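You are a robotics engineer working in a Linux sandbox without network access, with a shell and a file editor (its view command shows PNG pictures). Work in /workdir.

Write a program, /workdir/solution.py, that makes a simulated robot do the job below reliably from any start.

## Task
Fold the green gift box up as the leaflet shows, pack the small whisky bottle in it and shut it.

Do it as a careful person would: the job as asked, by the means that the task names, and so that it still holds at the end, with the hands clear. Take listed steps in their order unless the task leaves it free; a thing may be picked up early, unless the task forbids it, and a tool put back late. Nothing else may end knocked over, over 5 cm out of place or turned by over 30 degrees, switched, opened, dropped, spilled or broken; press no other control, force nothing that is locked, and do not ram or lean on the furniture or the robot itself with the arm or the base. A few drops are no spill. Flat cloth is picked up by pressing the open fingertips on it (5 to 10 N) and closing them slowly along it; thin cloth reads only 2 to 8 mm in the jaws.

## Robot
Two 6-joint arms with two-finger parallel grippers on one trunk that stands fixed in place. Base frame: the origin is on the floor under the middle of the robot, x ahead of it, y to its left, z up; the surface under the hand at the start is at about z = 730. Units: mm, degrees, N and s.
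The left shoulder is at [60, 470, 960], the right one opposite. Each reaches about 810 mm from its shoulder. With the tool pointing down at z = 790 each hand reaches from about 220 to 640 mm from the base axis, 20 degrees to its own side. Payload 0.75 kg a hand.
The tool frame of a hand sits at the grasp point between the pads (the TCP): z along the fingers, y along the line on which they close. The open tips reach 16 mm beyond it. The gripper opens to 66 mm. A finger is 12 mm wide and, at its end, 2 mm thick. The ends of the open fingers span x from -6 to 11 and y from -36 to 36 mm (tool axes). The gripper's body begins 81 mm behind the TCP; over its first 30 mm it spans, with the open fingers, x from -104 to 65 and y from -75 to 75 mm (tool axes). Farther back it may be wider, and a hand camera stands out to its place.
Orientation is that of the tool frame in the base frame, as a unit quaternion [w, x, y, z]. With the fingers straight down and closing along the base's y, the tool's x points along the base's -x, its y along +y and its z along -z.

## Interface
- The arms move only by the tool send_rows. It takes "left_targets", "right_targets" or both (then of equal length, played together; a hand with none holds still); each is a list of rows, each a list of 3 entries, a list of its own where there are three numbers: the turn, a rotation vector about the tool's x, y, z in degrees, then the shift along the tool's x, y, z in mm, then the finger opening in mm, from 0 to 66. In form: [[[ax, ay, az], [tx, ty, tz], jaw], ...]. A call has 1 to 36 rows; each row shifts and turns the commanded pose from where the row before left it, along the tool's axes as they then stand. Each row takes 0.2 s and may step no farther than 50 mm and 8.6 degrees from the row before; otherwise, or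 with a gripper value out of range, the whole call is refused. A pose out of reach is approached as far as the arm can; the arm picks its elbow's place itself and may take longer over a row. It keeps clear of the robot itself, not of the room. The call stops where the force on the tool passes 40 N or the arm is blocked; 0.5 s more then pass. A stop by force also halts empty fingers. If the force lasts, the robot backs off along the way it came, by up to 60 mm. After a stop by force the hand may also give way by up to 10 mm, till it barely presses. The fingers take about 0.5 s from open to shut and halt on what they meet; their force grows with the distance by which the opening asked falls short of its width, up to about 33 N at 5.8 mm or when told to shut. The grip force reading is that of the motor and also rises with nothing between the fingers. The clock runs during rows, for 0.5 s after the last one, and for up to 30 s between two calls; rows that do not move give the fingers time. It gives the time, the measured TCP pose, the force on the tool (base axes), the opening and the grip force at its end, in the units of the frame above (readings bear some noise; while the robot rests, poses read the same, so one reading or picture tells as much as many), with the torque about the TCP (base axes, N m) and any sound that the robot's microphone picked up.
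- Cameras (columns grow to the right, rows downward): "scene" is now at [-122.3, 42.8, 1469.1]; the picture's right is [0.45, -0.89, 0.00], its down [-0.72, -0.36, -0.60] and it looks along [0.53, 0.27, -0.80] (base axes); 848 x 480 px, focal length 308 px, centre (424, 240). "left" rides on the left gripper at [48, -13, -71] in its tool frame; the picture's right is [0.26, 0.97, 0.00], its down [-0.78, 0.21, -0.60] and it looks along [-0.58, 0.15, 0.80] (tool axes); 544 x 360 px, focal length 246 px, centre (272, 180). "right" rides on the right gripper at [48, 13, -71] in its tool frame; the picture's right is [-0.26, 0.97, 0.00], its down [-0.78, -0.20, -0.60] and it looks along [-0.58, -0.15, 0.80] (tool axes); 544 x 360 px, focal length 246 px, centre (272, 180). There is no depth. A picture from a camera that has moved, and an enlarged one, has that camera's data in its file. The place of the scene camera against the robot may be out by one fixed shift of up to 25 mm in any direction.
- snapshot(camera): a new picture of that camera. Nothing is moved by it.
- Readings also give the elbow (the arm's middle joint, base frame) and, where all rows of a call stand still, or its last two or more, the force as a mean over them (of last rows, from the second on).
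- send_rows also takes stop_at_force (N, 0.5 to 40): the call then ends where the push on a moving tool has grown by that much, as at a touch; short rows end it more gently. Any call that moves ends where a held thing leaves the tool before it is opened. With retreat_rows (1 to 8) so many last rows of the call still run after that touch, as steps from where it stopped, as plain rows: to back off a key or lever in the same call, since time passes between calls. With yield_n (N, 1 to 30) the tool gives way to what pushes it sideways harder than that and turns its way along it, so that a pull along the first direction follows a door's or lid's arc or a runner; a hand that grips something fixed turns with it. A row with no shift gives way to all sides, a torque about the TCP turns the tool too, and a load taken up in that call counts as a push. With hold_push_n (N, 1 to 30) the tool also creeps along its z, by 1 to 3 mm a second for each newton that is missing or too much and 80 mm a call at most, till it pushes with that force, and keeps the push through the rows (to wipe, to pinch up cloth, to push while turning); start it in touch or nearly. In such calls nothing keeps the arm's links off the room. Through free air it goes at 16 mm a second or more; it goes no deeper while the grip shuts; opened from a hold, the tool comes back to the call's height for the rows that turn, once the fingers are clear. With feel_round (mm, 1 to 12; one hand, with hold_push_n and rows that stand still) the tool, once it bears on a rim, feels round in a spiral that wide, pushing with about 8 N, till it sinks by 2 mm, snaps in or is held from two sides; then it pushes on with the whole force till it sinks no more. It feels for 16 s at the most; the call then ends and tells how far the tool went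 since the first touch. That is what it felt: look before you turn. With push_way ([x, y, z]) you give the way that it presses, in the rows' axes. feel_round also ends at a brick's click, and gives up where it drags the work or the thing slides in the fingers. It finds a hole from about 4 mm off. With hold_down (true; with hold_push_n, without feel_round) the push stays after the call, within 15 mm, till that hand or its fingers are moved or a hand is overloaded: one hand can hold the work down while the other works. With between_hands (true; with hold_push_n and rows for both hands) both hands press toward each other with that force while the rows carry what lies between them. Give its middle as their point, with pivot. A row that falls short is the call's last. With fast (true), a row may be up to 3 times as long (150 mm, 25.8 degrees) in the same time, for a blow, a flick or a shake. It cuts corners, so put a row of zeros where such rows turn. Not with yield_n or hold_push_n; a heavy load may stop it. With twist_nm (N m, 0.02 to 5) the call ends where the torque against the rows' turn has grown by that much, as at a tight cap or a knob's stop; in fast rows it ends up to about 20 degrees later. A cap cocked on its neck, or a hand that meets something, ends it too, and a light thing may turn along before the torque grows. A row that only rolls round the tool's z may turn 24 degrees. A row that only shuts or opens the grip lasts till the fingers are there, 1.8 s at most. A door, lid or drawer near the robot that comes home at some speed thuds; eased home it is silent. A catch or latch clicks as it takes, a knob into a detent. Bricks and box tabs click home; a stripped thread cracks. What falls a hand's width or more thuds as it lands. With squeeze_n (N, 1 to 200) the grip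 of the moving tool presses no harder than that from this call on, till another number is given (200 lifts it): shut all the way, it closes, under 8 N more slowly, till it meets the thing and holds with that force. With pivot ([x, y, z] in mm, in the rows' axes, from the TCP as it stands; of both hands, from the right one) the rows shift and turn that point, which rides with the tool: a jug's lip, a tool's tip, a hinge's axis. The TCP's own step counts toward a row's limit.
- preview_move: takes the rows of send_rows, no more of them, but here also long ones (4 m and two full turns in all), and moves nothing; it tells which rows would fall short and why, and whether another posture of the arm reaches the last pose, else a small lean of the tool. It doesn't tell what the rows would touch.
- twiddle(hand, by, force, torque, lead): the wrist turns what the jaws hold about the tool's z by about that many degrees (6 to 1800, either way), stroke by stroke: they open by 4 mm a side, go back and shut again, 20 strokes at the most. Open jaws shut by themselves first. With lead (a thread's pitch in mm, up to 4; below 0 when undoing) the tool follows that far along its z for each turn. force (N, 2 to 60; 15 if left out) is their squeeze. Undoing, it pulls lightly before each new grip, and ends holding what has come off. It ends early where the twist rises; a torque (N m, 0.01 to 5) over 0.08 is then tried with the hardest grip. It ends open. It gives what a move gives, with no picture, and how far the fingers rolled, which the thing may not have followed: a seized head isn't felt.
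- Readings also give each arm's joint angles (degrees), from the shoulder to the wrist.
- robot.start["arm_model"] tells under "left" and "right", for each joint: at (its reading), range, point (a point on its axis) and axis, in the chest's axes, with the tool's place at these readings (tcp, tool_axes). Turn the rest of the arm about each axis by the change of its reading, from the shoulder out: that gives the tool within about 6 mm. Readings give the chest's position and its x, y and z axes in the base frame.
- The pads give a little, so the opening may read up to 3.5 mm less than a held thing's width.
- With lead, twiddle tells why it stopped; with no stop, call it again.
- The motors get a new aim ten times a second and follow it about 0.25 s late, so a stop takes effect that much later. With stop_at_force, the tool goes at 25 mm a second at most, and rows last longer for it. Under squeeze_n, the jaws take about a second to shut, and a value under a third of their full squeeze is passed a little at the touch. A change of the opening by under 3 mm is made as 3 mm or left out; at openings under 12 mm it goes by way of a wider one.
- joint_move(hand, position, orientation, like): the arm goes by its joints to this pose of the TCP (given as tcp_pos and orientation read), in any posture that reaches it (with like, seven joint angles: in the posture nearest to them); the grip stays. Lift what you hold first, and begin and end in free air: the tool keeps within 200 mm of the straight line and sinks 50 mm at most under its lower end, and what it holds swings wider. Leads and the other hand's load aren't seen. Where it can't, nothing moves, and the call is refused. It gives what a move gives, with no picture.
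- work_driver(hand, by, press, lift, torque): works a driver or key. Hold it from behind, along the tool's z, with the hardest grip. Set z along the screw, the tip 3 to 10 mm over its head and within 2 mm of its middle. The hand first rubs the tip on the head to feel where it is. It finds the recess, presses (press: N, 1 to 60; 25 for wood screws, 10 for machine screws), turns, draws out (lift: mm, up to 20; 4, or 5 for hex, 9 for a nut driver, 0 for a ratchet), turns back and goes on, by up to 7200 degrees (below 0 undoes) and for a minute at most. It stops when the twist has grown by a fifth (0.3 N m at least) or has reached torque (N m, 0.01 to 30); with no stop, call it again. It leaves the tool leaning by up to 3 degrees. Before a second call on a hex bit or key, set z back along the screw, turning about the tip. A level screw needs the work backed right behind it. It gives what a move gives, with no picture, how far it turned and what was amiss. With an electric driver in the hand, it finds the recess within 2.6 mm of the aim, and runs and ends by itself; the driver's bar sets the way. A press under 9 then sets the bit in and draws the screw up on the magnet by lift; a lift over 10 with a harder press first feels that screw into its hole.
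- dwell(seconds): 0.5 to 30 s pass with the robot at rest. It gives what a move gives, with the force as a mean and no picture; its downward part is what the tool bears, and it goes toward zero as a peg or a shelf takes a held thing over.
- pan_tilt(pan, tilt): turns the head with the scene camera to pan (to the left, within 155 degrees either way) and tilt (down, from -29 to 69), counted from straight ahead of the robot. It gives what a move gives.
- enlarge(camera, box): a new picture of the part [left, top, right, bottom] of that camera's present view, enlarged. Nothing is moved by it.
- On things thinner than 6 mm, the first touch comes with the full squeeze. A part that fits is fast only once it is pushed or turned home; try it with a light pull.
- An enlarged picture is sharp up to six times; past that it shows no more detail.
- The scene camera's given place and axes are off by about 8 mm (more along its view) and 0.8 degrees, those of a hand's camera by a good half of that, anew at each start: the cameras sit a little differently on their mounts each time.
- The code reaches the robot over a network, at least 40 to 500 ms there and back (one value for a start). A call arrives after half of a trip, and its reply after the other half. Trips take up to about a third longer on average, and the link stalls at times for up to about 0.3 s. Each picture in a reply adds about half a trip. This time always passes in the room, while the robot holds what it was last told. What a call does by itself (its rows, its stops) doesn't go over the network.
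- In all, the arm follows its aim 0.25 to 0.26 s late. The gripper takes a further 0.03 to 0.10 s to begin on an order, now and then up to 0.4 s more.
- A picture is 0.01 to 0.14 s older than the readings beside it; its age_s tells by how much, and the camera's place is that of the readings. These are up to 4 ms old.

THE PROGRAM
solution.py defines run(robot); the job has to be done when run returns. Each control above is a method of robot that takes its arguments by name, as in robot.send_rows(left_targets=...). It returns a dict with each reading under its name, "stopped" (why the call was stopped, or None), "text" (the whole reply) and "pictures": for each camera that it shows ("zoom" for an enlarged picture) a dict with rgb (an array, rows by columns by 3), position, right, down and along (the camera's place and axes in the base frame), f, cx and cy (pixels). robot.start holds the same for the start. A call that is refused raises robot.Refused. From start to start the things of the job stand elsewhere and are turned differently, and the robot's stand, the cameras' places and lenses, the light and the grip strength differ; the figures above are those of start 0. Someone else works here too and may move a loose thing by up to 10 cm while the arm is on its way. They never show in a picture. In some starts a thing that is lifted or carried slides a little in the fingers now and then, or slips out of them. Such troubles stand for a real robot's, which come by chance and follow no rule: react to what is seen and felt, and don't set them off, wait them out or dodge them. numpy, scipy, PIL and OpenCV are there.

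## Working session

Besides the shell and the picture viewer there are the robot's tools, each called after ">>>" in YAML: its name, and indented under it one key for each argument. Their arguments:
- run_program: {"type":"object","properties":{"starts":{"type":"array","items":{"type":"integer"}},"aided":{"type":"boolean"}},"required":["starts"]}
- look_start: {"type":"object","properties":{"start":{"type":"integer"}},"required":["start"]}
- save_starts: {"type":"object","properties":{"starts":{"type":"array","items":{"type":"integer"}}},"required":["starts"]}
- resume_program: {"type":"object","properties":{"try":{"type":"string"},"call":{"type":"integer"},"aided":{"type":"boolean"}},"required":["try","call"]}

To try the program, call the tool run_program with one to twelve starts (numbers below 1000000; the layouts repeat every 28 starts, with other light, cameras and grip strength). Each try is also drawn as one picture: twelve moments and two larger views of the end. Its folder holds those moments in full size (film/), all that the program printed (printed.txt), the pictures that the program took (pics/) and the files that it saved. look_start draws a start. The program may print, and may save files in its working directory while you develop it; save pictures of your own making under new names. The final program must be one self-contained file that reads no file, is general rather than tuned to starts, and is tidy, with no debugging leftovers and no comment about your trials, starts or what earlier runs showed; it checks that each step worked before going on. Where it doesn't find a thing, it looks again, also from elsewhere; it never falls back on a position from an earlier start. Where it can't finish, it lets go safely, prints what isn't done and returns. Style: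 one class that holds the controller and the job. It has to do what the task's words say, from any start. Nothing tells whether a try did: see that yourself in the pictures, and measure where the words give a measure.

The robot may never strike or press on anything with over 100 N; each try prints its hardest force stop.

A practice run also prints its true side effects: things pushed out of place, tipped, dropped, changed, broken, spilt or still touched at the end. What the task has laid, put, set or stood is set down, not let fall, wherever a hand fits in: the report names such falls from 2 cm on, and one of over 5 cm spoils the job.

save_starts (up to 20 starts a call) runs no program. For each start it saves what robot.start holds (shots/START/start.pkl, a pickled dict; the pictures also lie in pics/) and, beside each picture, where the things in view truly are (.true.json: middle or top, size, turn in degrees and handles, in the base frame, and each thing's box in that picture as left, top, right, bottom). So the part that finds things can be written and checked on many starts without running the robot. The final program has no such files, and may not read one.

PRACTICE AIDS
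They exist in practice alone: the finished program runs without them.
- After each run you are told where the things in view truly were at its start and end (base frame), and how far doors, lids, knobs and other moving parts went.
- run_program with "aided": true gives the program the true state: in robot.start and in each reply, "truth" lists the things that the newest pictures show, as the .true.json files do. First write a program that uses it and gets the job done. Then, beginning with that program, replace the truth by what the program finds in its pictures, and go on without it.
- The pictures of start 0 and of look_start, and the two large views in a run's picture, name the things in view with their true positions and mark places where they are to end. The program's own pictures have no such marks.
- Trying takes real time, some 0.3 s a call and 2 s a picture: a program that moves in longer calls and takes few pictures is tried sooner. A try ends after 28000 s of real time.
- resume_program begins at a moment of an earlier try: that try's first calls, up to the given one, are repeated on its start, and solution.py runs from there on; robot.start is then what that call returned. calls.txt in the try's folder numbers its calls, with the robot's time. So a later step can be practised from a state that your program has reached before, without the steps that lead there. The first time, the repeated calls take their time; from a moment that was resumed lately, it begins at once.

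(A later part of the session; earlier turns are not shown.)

```bash
cd /workdir; cat runs/047_start26/log.txt | tr -s ' ' | cut -c1-190; echo; grep -v "drag\|set_down" runs/047_start9/log.txt | tr -s ' ' | cut -c1-170
```

```text
#4 box [ 447.1 -128.2 -179.5] err [-18.5 4.7 -0.3] | (2 looks)
#28 box [ 447.1 -128.1 -179.5] err [-18.5 4.7 -0.2] | 
cal [ 466.2 -135.4 -179.2] [11] rms max 0.9 [-0.3, 0.0, -0.6, 2.8, -0.6, 2.5] [0.5, 0.3, -0.4, -1.2, -0.2, -0.2]
#33 bottle [490.9 168.2 796. 84.3 0. ] true (488.0, 171.0, 796.0, 177.0, 0) 
#33 == laying the bottle by 0
#39 set_jaw grasp l at [ -27.6 -303.7 114.3] miss [ 1.5 -0.5 -0.7] E [-0.8 0.5 0.1] w 23.5
#40 lay_bottle lay_by l at [ 24. -358.8 114. ] miss [ 3. 1.4 -1. ] E [-1. -0.1 0.5] w 23.5
#41 set_jaw lay_bottle l at [ 20.8 -360.8 114.2] miss [-0.2 -0.6 -0.8] E [ 0.2 -0. 0.8] w 49.6
#42 go lay_bottle l at [ 24.6 -357.3 118.2] miss [ 1.6 -1.2 -1. ] E [-0.7 0.5 0. ] w 49.6
#43 settle lay_bottle l at [ 23.5 -356.2 118.9] miss [ 0.5 -0. -0.3] E [-0.2 0. 0.1] w 49.6
#44 set_jaw grasp l at [ 23.4 -356. 118.7] miss [ 0.4 0.1 -0.4] E [-0.1 -0.1 0.2] w 23.5
#45 lay_bottle lay_by l at [ 76.5 -241.7 10.3] miss [-2.1 -0.3 1.9] E [ 0.3 -0. -0.9] w 23.5
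#46 set_jaw lay_bottle l at [ 75.2 -240.7 9.6] miss [-3.4 0.6 1.2] E [ 1.1 -0.8 -0.1] w 43.7
#47 go lay_bottle l at [ 88.4 -215.3 93.9] miss [-3.3 -1. -4.5] E [ 1.6 -0.3 3.1] w 43.7
laying the bottle by: the bottle is not to be seen
END FAILED prepare the bottle is not to be seen

#4 box [296.4 11.8 28.9] err [-18.6 -2.3 -0.6] | (2 looks)
#28 box [296.4 11.8 28.9] err [-18.6 -2.3 -0.6] | 
cal [310.7 14.3 29.2] [10] rms max 0.9 [1.1, 0.1, 0.0, -2.6, 0.6, -2.0] [-0.3, -0.0, -0.2, 2.1, 0.6, 1.0]
#36 bottle [394.7 292.1 796. 50.7 0. ] true (399.0, 293.0, 796.0, 137.0, 0) (7 calls)
#36 == laying the bottle by 0
#40 set_jaw grasp l at [208.6 201.5 114.4] miss [-0.3 0.1 -0.6] E [-0. 0.2 0.9] w 23.8
#41 lay_bottle lay_by l at [238. 165.3 114.5] miss [-0.9 3.1 -0.5] E [ 0.8 -1.7 -0.6] w 23.8
#42 set_jaw lay_bottle l at [240.9 159.7 114.8] miss [ 2. -2.5 -0.2] E [-1.3 1.8 1.6] w 49.7
#43 go lay_bottle l at [236.9 157.8 118.6] miss [ 1.7 -1.7 -0.6] E [-0.8 1.3 1. ] w 49.7
#44 settle lay_bottle l at [234.8 158.8 119.4] miss [-0.3 -0.7 0.2] E [0.1 0.3 0.1] w 49.7
#45 set_jaw grasp l at [234.4 159.3 119.4] miss [-0.8 -0.3 0.2] E [ 0.3 -0. -0.1] w 23.8
#46 lay_bottle lay_by l at [134.3 85.9 6.6] miss [ 2.6 1. -1.8] E [-1. -0. 1.8] w 23.8
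#47 set_jaw lay_bottle l at [135.5 84.6 9.5] miss [ 3.8 -0.3 1.1] E [-0.8 0.2 -0.1] w 43.7
#48 go lay_bottle l at [109.9 68.1 92.7] miss [ 2.5 0.7 -5.7] E [-1.4 0.4 4.3] w 43.7
#52 bottle [405.5 203.7 745. 247. 90. ] true (410.0, 204.0, 744.0, 157.0, 90) 
#56 go move_bottle l at [187.2 127.3 6.4] miss [ 0.9 -0.3 1.4] E [-0. -0.4 -1.8] w 65.6
#57 set_jaw grasp l at [187.4 127.1 6. ] miss [ 1.1 -0.6 1. ] E [-0.2 0. -1. ] w 56.7
#58 move_bottle lay_by l at [350.2 142.7 14.7] miss [-1.7 -0.4 -2.3] E [-0.1 0.5 2.1] w 56.7
#59 settle move_bottle l at [351.4 143.5 14.6] miss [-0.5 0.3 -2.4] E [-0.4 0.5 2.4] w 56.7
#60 settle move_bottle l at [351.1 145.1 12.3] miss [-0.8 1.9 -4.7] E [-0.6 0.5 4.2] w 56.7
#61 settle move_bottle l at [351.1 144.4 14.6] miss [-0.9 1.2 -2.4] E [-0.1 0. 2. ] w 56.7
#62 settle move_bottle l at [350.9 142.8 15.9] miss [-1. -0.3 -1.1] E [-0. 0.3 1. ] w 56.7
#71 bottle [546.1 295.6 745. 270. 90. ] true (552.0, 297.0, 744.0, -179.0, 90) 
#73 box [310.5 14.3 29.2] err [-4.4 0.2 -0.3] | 
#73 == placing the blank 0
#79 go hold r at [33.8 22.1 3.9] miss [-1.1 -0.4 -0.2] E [ 1. 0.7 -9.8] w 12.4
#85 box [415.4 30.8 29.7] err [-4.9 -0.3 -0.2] | 
#85 == placing the blank 1
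#91 go hold l at [ -0.7 124.9 5.5] miss [-0.4 0.9 1.4] E [ 0.2 -3. -13. ] w 12.4
#97 go hold r at [ -2.4 -41.3 4.4] miss [-2.7 -1.3 0.3] E [ 3.5 1.6 -11.8] w 12.4
#109 box [426.9 15.3 4.1] err [-4.8 0.1 -0. ] | (4 looks)
#109 == placing the blank 2
#112 go hold l at [-28.3 120.8 5.4] miss [-1. 1.5 1.3] E [ 1.9 -3. -13.1] w 12.4
#115 go hold r at [ 26.4 -37.4 4.4] miss [-0.9 -2. 0.3] E [ 1.8 2.1 -11. ] w 12.4
#127 box [419.2 18.6 -14.3] err [-5.1 0. -0.3] | (4 looks)
#127 == placing the blank 3
#131 go hold l at [-47.1 112.8 5.5] miss [-2.2 2.2 1.4] E [ 3.9 -3.2 -14.4] w 12.4
#137 go hold r at [ 43.4 -29.5 4.6] miss [-1.5 -2.9 0.5] E [ 1.7 3.8 -12.1] w 12.4
#146 box [394.6 28.3 -36.4] err [-5.2 0.1 -0.2] | 
#146 == placing the blank 4
#150 go hold l at [-75.7 79.4 5.7] miss [-2.5 0.4 1.6] E [ 4.6 -1.5 -14.6] w 12.4
#152 go hold r at [72.1 3.4 4.5] miss [-1.1 -1.6 0.3] E [ 0.2 2.2 -10.6] w 12.4
#161 box [373.4 45.4 -72. ] err [-5.1 0. -0.1] | 
#161 == placing the blank 5
#163 go hold l at [-82.8 53.2 5.4] miss [-1.8 -1.7 1.2] E [ 3.7 1.5 -13.4] w 12.4
#167 go hold r at [81.6 27.7 4.7] miss [ 0.6 -1.4 0.5] E [ -1.3 1.9 -10.9] w 12.4
#176 box [360.4 67.1 -89.7] err [-4.7 -0.2 -0.1] | 
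#178 box [360.3 67.1 -89.7] err [-6.5 -0.2 -1. ] | 
#203 box [360.3 67.1 -89.7] err [-6.5 -0.2 -1. ] | 
cal [362.6 68.7 -89.6] [10, 11] rms max 0.9 [0.8, 0.2, 0.1, -2.7, 0.6, -2.1] [-0.4, 0.1, -0.3, 2.1, 0.5, 0.8]
END OK 204 t 379.1 {'rw': 0, 'tuck': 0, 'lid': 0, 'rbe': 0, 'lfe': 0, 'back': 0, 'ri': 0, 'rt': 0, 'ro': 0, 'rfe': 0, 'front': 0, 'lo': 0, 'lw': 0, 'lt': 0, 'li': 0, 'lbe
```

```bash
cd /workdir && ls && wc -l src/*
```

```text
__pycache__
bak
build.sh
dev
lf
ll
mz
pics
runs
shots
showtruth.py
solution.py
src
start0
  127 src/00_head.py
  216 src/05_vision.py
  240 src/10_motion.py
  148 src/20_looks.py
  125 src/30_hands.py
   86 src/35_bottle.py
   94 src/40_walls.py
   79 src/50_sides.py
   84 src/60_lid.py
   90 src/70_job.py
    4 src/99_run.py
 1293 total
```

```bash
cd /workdir && cat src/00_head* src/05_vision*
```

```text
"""Folds the green roll-end gift box, lays the whisky bottle in it and shuts the lid.

Lengths are in mm, angles in degrees. The box frame has its origin in the middle of the box's floor at table height,
X along the long side, Y toward the lid and Z up. A hand's pose is that of the point between its fingertips.
"""
import re
from types import SimpleNamespace

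import cv2
import numpy as np
from scipy.optimize import least_squares, minimize
from scipy.spatial.transform import Rotation

HANDS = ("left", "right")
SIDE = {"left": -1, "right": 1}                          # sign of a hand's own side along the box's X
UP = np.array([0., 0., 1.])
TABLE = 730.
CARD = 1.6
EASY_PLACE = (388., 12.)                                 # where both hands reach all round the box
TIP = 16.                                                # the fingertips reach this far beyond the TCP
HULL = np.array([(0, 0, 0), (-104, 0, -112), (65, 0, -85)] + [(x, y, -97) for x in (-32, 32) for y in (-75, 75)])
JOINTS = [0, 1, 3, 4, 5, 6]                              # entries of a joint reading that move
FRICTION = np.array([.22, .70, .45, .15, .10, .35])      # degrees that a joint trails its command
SAG = np.array([0., -.4, .3, 0., -.2, 0.])               # degrees by which a command must lead against gravity
GIVE = np.array([.8, .216, .25, 3., 1.5, 5.])            # degrees that a joint yields per N m

# How far the readings may be out: an arm's six joints, its camera's place and turn, its base; the scene camera's.
ERROR_SPREAD = {**dict.fromkeys(HANDS, np.array([2, .5, .5, 4, 2.5, 2.5, 4, 4, 4, .4, .4, .4, 3, 3, 2])),
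                "scene": np.array([16, 16, 16, .6, .6, .6])}
WOOD = np.array([-.2, .37])                              # usual log(green / red) and log(green / blue) of the table
EDGE_NOISE = 1.5                                         # pixels
BOTTLE_SEEN = .06                                        # least product of the whisky's and the cap's match
GRID = 3.
GROUND = np.stack(np.meshgrid(np.arange(150, 820, GRID), np.arange(-510, 511, GRID), [TABLE], indexing="ij"), -1)[:, :, 0]

# Right half of the flat blank's outline, from the front wall's notch round to the tuck flap.
OUTLINE = np.array([
    (0, -81.4), (7.8, -84.6), (11, -92.4), (78.4, -92.4), (78.4, -91), (100.5, -89.5), (124.5, -75), (124.5, -56),
    (121, -52.5), (122.8, -51), (122.8, -48.5), (167, -45.5), (167, 45.5), (122.8, 48.5), (122.8, 51), (121, 52.5),
    (124.5, 56), (124.5, 75), (100.5, 89.5), (78.4, 91), (78.4, 93), (72.6, 93), (72.6, 95), (81, 98), (90.5, 108),
    (105.3, 135.5), (105.3, 175.5), (72.6, 187), (72.6, 192.3), (67.8, 192.3), (67.8, 206), (65.5, 216), (57, 225.5),
    (46, 228.7), (0, 228.7)])


# Panels of the blank: the panel that each hangs on, the middle of its crease, and its outline when flat.
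PANELS = {
    "floor": (None, (0, 0), [(80.8, -51), (80.8, 51)]),
    "front": ("floor", (0, -51), [(0, -81.4), (7.8, -84.6), (11, -92.4), (78.4, -92.4), (78.4, -51)]),
    "back": ("floor", (0, 51), [(78.4, 51), (78.4, 93)]),
    "lid": ("back", (0, 93), [(72.6, 93), (72.6, 192.3)]),
    "tuck": ("lid", (0, 192.3), [(67.8, 192.3), (67.8, 206), (65.5, 216), (57, 225.5), (46, 228.7)])}
PANELS = {name: (parent, crease, half + [(-x, y) for x, y in half[::-1] if x])
          for name, (parent, crease, half) in PANELS.items()}
PANELS.update({
    f"{hand} {name}": (parent.format(hand), (side * crease[0], crease[1]), [(side * x, y) for x, y in outline[::side]])
    for hand, side in SIDE.items() for name, (parent, crease, outline) in {
        "front ear": ("front", (78.4, -72.5), [(78.4, -91), (100.5, -89.5), (124.5, -75), (124.5, -56), (121, -52.5),
                                               (78.4, -52.5)]),
        "back ear": ("back", (78.4, 72.5), [(78.4, 52.5), (121, 52.5), (124.5, 56), (124.5, 75), (100.5, 89.5),
                                            (78.4, 91)]),
        "outer": ("floor", (80.8, 0), [(80.8, -51), (122.8, -51), (122.8, 51), (80.8, 51)]),
        "top": ("{} outer", (122.8, 0), [(122.8, -48.5), (127.7, -48.2), (127.7, 48.2), (122.8, 48.5)]),
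        "inner": ("{} top", (127.7, 0), [(127.7, -48.2), (167, -45.5), (167, 45.5), (127.7, 48.2)]),
        "wing": ("lid", (72.6, 142), [(72.6, 95), (81, 98), (90.5, 108), (105.3, 135.5), (105.3, 175.5),
                                      (72.6, 187)])}.items()})
CREASES = list(PANELS)[1:]
SQUARE = (80, 104)                                       # a crease that rests between these angles counts as folded
SWEEP = {"front": (0, 120), "back": (0, 120), "ear": (-60, 110), "outer": (0, 100), "top": (0, 100), "inner": (0, 100),
         "wing": (-20, 110), "lid": (-60, 95), "tuck": (-10, 110)}

# The whisky and the cap, as rings round the bottle's middle: x through its thickness, y across its width, z to the cap.
RING = np.array([(np.cos(a), np.sin(a)) for a in np.radians(np.arange(7.5, 360, 15))])
WHISKY = np.array([(*point, z) for z, half in ((-63, (12.5, 27)), (12, (12.5, 27)), (22, (12, 22)))
                   for point in np.sign(RING) * np.abs(RING) ** .55 * half])
CAP = np.array([(*point, z) for z in (47.5, 66) for point in 12 * RING])


class Failed(Exception):
    """A step could not be done."""


def unit(v):
    v = np.asarray(v, float)
    return v / np.maximum(np.linalg.norm(v, axis=-1, keepdims=True), 1e-9)


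def turn(vector):
    """Rotation matrix of a rotation vector in degrees."""
    return cv2.Rodrigues(np.radians(np.asarray(vector, float)))[0]


def turn_of(matrix):
    """Rotation vector in degrees of a rotation matrix."""
    return np.degrees(Rotation.from_matrix(matrix).as_rotvec())


def nearest_rotation(matrix):
    u, _, vt = np.linalg.svd(matrix)
    return u @ vt


def cross(a, b):
    return a[..., [1, 2, 0]] * b[..., [2, 0, 1]] - a[..., [2, 0, 1]] * b[..., [1, 2, 0]]


def lean(tilt, heading, roll=0.):
    """Tool axes with the fingers `tilt` off straight down toward `heading`; at roll 0 the hand camera is underneath."""
    return turn([0, 0, heading]) @ turn([0, 180 - tilt, 0]) @ turn([0, 0, roll])


def wrap(angle, period=360.):
    return (angle + period / 2) % period - period / 2


def fold(angles):
    """Turn and shift that take each panel from the flat blank to its place at these crease angles."""
    places = {}
    for name, (parent, (x, y), _) in PANELS.items():
        rot, shift = places.get(parent, (np.eye(3), np.zeros(3)))
        if parent:
            crease, outward = np.array([x, y, CARD / 2]), np.array([np.sign(x), 0 if x else np.sign(y), 0])
            bend = turn(cross(outward, UP) * angles.get(name, 0.))
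            rot, shift = rot @ bend, shift + rot @ (crease - bend @ crease)
        places[name] = rot, shift
    return places




# -------------------------------------------------------------------- pictures

def view_of(picture):
    """A picture's camera, and its colours taken against the table top's, which cancels the light and the colour cast."""
    red, green, blue = cv2.split(cv2.GaussianBlur(picture["rgb"].astype(np.float32), (0, 0), .8) + 4)
    chroma = np.log([green / red, green / blue])
    woody = (np.abs(chroma.T - WOOD).T < .18).all(axis=0) & (red > 70) & (red < 250)
    wood, light = (np.median(chroma[:, woody], axis=1), np.median(red[woody])) if woody.sum() > 999 else (WOOD, 150.)
    excess = green * np.float32(np.exp(-wood[0])) - red
    greener, yellower = (chroma.T - np.float32(wood)).T
    excess[red > 252] = greener[red > 252] = yellower[red > 252] = 0
    bright = np.maximum(red, green) / np.float32(light)
    card = (greener > .3) & (yellower > -.2)
    warm = (greener < .15) & (yellower - greener > -.11) & (bright > .3) | (red > 220)
    return SimpleNamespace(
        position=np.array(picture["position"], float), axes=nearest_rotation(np.c_[picture["right"], picture["down"], picture["along"]]),
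        focus=picture["f"], centre=np.array([picture["cx"], picture["cy"]]) - .5,
        greener=greener, yellower=yellower, bright=bright, excess=excess, vote=card.astype(np.float32) - warm,
        amber=np.clip((yellower - .15) / .25, 0, 1), red=np.clip((-greener - .25) / .3, 0, 1),
        seams=cv2.GaussianBlur(cv2.morphologyEx(np.clip(greener, 0, .5), cv2.MORPH_BLACKHAT, np.ones((9, 9))), (0, 0), 1.5))


def project(view, points):
    ahead = (points - view.position) @ view.axes
    return ahead[..., :2] / np.maximum(ahead[..., 2:], 5) * view.focus + view.centre


def sample(image, pixels):
    return cv2.remap(image, np.atleast_2d(pixels).reshape(len(pixels), -1, 2).astype(np.float32), None,
                     cv2.INTER_LINEAR).reshape(pixels.shape[:-1])


def paint(shape, polygons):
    mask = np.zeros(shape, np.uint8)
    for polygon in polygons:
        cv2.fillPoly(mask, [np.round(np.clip(polygon, -9999, 9999) * 8).astype(np.int32)], 1, shift=3)
    return mask


def placed(state):
    """Turns and shifts of all panels for a state: x, y, yaw, rise, two tilts, and the angles of the CREASES."""
    rots, shifts = map(np.array, zip(*fold(dict(zip(CREASES, state[6:]))).values()))
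    whole = turn([state[4], state[5], 0]) @ turn([0, 0, state[2]])
    return whole @ rots, shifts @ whole.T + [state[0], state[1], TABLE + state[3]]


def carry(places, panels, points):
    return np.einsum("nij,nj->ni", places[0][panels], points) + places[1][panels]


def faces(places):
    """Corners of all panels in the base frame."""
    return [np.c_[outline, np.full(len(outline), CARD / 2)] @ rot.T + shift
            for (_, _, outline), rot, shift in zip(PANELS.values(), *places)]


def border():
    """Points round all panels of the flat blank, with their panels and outward normals, and which lie on cut edges."""
    rows = []
    for number, (name, (parent, _, outline)) in enumerate(PANELS.items()):
        joined = [np.float32(other[2]) for key, other in PANELS.items() if key == parent or other[0] == name]
        for a, b in zip(np.array(outline), np.roll(outline, -1, axis=0)):
            count, outward = int(np.linalg.norm(b - a) / 3), unit([b[1] - a[1], a[0] - b[0]])
            for point in np.linspace(a, b, count + 2)[1:-1] if count > 1 else []:
                cut = all(cv2.pointPolygonTest(other, tuple(point + outward / 2), False) < 0 for other in joined)
                rows.append((number, [*point, 0], [*outward, 0], cut))
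    return map(np.array, zip(*rows))


RIM_PANEL, RIM, RIM_OUT, RIM_CUT = border()


def edge_marks(view, state, reach):
    """Points of the box's silhouette, and where green gives way to the table within `reach` pixels of each."""
    places = placed(state)
    inner_face = ((view.position - places[1]) * places[0][:, :, 2]).sum(axis=1) > 0
    points = RIM + np.outer(inner_face[RIM_PANEL] * CARD, UP)
    pixels, along, beyond = (project(view, carry(places, RIM_PANEL, points + step))
                             for step in (0, cross(RIM_OUT, UP), RIM_OUT))
    normals = unit((along - pixels)[:, ::-1] * [1, -1])
    normals *= np.sign(((beyond - pixels) * normals).sum(axis=1, keepdims=True))
    mask = paint(view.vote.shape, [project(view, face) for face in faces(places)])
    outer = (sample(mask, pixels[:, None] + normals[:, None] * [[4], [7]]) == 0).all(axis=1)
    steps = np.arange(-reach - 7, reach + 8)
    lines = pixels[:, None] + normals[:, None] * steps[:, None]
    vote, excess = sample(view.vote, lines), sample(view.excess, lines)
    middle = np.arange(7, len(steps) - 7)
    half = (excess[:, middle - 2] + excess[:, middle + 3]) / 2
    falls = (excess[:, middle] > half) & (excess[:, middle + 1] <= half)
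    falls &= (vote[:, middle - 2] + vote[:, middle - 4] > 1.4) & (vote[:, middle + 5] + vote[:, middle + 7] < -1.4)
    found = steps[middle] + (excess[:, middle] - half) / np.maximum(excess[:, middle] - excess[:, middle + 1], 1e-3)
    found = np.where(falls, found, 999.)
    found = found[np.arange(len(found)), np.abs(found).argmin(axis=1)]
    keep = outer & (found < 999)
    return RIM_PANEL[keep], points[keep], (pixels + normals * found[:, None])[keep], normals[keep]


def fit(views, state, spread, reaches=(16, 10, 6, 3, 3)):
    """Draws a state onto the box's silhouettes. Gives it with its covariance and the number of edge points that agree."""
    free, prior, state = np.flatnonzero(spread), state, state.copy()
    for reach in reaches:
        marks = [edge_marks(view, state, reach) for view in views]

        def misfit(trial):
            places = placed(trial)
            return np.concatenate([((project(view, carry(places, panels, points)) - pixels) * normals).sum(axis=1)
                                   for view, (panels, points, pixels, normals) in zip(views, marks)])

        left = begin = misfit(state)
        slopes = np.array([misfit(state + .1 * step) - begin for step in np.eye(len(state))[free]]).T * 10
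        for scale in np.geomspace(reach, reach / 4, 6):
            weighted = slopes.T / (1 + (left / scale) ** 2) ** 2 / EDGE_NOISE ** 2
            covariance = np.linalg.inv(weighted @ slopes + np.diag(spread[free] ** -2.))
            step = covariance @ ((prior - state)[free] / spread[free] ** 2 - weighted @ begin)
            left = begin + slopes @ step
        state[free] += step
    return state, covariance, int((np.abs(left) < 1.2).sum())


def search(view, state, yaws):
    """Finds the box anywhere on the table, turned by one of the yaws, by matching its shape to what is green."""
    ground = sample(view.vote, project(view, GROUND))
    best = -np.inf, state
    for yaw in yaws:
        trial = np.r_[state[:2], yaw, state[3:]]
        shadows = [view.position + (face - view.position) * (TABLE - view.position[2]) / (face[:, 2:] - view.position[2])
                   for face in faces(placed(trial))]
        shape = paint((201, 201), [(shadow[:, 1::-1] - state[1::-1]) / GRID + 100 for shadow in shadows])
        match = cv2.filter2D(ground, -1, shape.astype(np.float32), borderType=cv2.BORDER_CONSTANT)
        trial[:2] = GROUND.reshape(-1, 3)[match.argmax(), :2]
        best = max(best, (match.max(), trial), key=lambda entry: entry[0])
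    return best[1]


def likeness(view, state):
    """How well a state covers what is green, and has its brown cut edges on the seams that cross the green."""
    places = placed(state)
    cover = paint(view.vote[::2, ::2].shape, [project(view, face) / 2 for face in faces(places)])
    points = carry(places, RIM_PANEL, RIM + CARD / 2 * UP)
    outward = carry(places, RIM_PANEL, RIM + CARD / 2 * UP + RIM_OUT) - points
    shown = RIM_CUT & ((unit(view.position - points) * outward).sum(axis=1) > .1)
    pixel = np.linalg.norm(view.position - places[1][0]) / view.focus
    return view.vote[::2, ::2][cover > 0].sum() * (2 * pixel) ** 2 + 60 * sample(view.seams, project(view, points[shown])).sum()


def scan(views, state, ranges):
    """Tries crease after crease through its range of angles and keeps the likeliest."""
    state = state.copy()
    for name, (low, high) in ranges.items():
        index, angles = 6 + CREASES.index(name), np.arange(low, high + 1, 2.5)
        scores = [sum(likeness(view, np.r_[state[:index], angle, state[index + 1:]]) for view in views) for angle in angles]
        state[index] = angles[np.argmax(scores)]
    return state


def bottle_parts(pose):
    """Whisky and cap in the base frame for a pose: the middle, a heading, and a tilt that is 0 standing and 90 lying."""
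    rot = turn([0, 0, pose[3]]) @ turn([0, pose[4], 0])
    return WHISKY @ rot.T + pose[:3], CAP @ rot.T + pose[:3]


def bottle_match(views, pose):
    """For whisky and cap: how much more of its colour lies within its outline than round it, from -1 to 1."""
    scales, weights = np.array([(.3, .6, .8, .92, 1.08, 1.2, 1.5), (.15, .15, .3, .4, -.45, -.3, -.25)])
    match = np.zeros(2)
    for part, points in enumerate(bottle_parts(pose)):
        for view in views:
            hull = cv2.convexHull(np.float32(project(view, points)))[:, 0] @ [1, 1j]
            run = np.cumsum(np.abs(hull - np.roll(hull, 1)))
            rim = np.interp(np.arange(80) / 80 * run[-1], run, hull, period=run[-1])
            rings = rim.mean() + np.outer(scales, rim - rim.mean())
            match[part] += sample((view.amber, view.red)[part], np.dstack([rings.real, rings.imag])).mean(axis=1) @ weights
    return match / len(views)


def fit_bottle(views, pose):
    """Draws a pose onto the bottle, at its height and tilt. Gives how well whisky and cap then match, and the pose."""
    def moved(by):
        return pose + [by[0], by[1], 0, by[2], 0]

    best = minimize(lambda by: -bottle_match(views, moved(by)) @ [2, 1], np.zeros(3), method="Nelder-Mead",
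                    options={"initial_simplex": np.r_[np.zeros((1, 3)), np.diag([5, 5, 10])], "xatol": .2, "fatol": 1e-3}).x
    return bottle_match(views, moved(best)).clip(0).prod(), moved(best)


def search_bottle(views):
    """Tries the bottle, standing and lying, with its cap on every small red spot. Gives the best pose, or None."""
    poses = []
    for view in views:
        size = 8 * view.focus / np.linalg.norm(view.position - [430, 150, TABLE + 70])
        spots = cv2.GaussianBlur(view.red, (0, 0), size * .7) - cv2.GaussianBlur(view.red, (0, 0), size * 2)
        spots[spots < cv2.dilate(spots, np.ones((15, 15)))] = 0
        for row, column in sorted(np.argwhere(spots > .08), key=lambda spot: -spots[tuple(spot)])[:40]:
            ray = view.axes @ np.r_[([column, row] - view.centre) / view.focus, 1]
            for tilt, height, headings in (0, 123, range(0, 180, 20)), (90, 15, range(0, 360, 15)):
                cap = view.position + ray * (TABLE + height - view.position[2]) / ray[2]
                if 200 < cap[0] < 700 and abs(cap[1]) < 450:
                    poses += [np.r_[cap + 57 * lean(-tilt, heading)[:, 2], heading, tilt] for heading in headings]
    poses.sort(key=lambda pose: -bottle_match(views, pose).clip(0).prod())
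    match, pose = max((fit_bottle(views, pose) for pose in poses[:6]), key=lambda entry: entry[0], default=(0, None))
    return pose if match > BOTTLE_SEEN else None


def work_spot(view, bottle):
    """Place for the box at which the blank, the hands beside it and the bottle laid by are clear of all other things."""
    clear = (np.hypot(view.greener, view.yellower) < .2) | (view.vote > 0) & (view.greener < .8)
    clear = np.maximum(clear, cv2.dilate(paint(clear.shape, [cv2.convexHull(np.float32(project(view, part)))
                                                             for part in bottle_parts(bottle)]), np.ones((9, 9))))
    blocked = cv2.morphologyEx(1 - sample(np.float32(clear), project(view, GROUND)), cv2.MORPH_OPEN, np.ones((4, 4)))
    room = np.array([(-108, -140), (-40, -338), (100, -338), (240, -80), (240, 90), (205, 310), (-40, 330), (-108, 140)])
    cost = cv2.filter2D(blocked, -1, np.float32(paint((231, 231), [room[:, ::-1] / GRID + 115])), borderType=cv2.BORDER_REPLICATE)
    x, y = GROUND[..., 0], GROUND[..., 1]
    cost = np.where((x > 356) & (x < 406) & (y > -40) & (y < 70), cost + .02 * (x - EASY_PLACE[0]) ** 2 + .005 * (y - EASY_PLACE[1]) ** 2, np.inf)
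    return GROUND.reshape(-1, 3)[cost.argmin(), :2]
```

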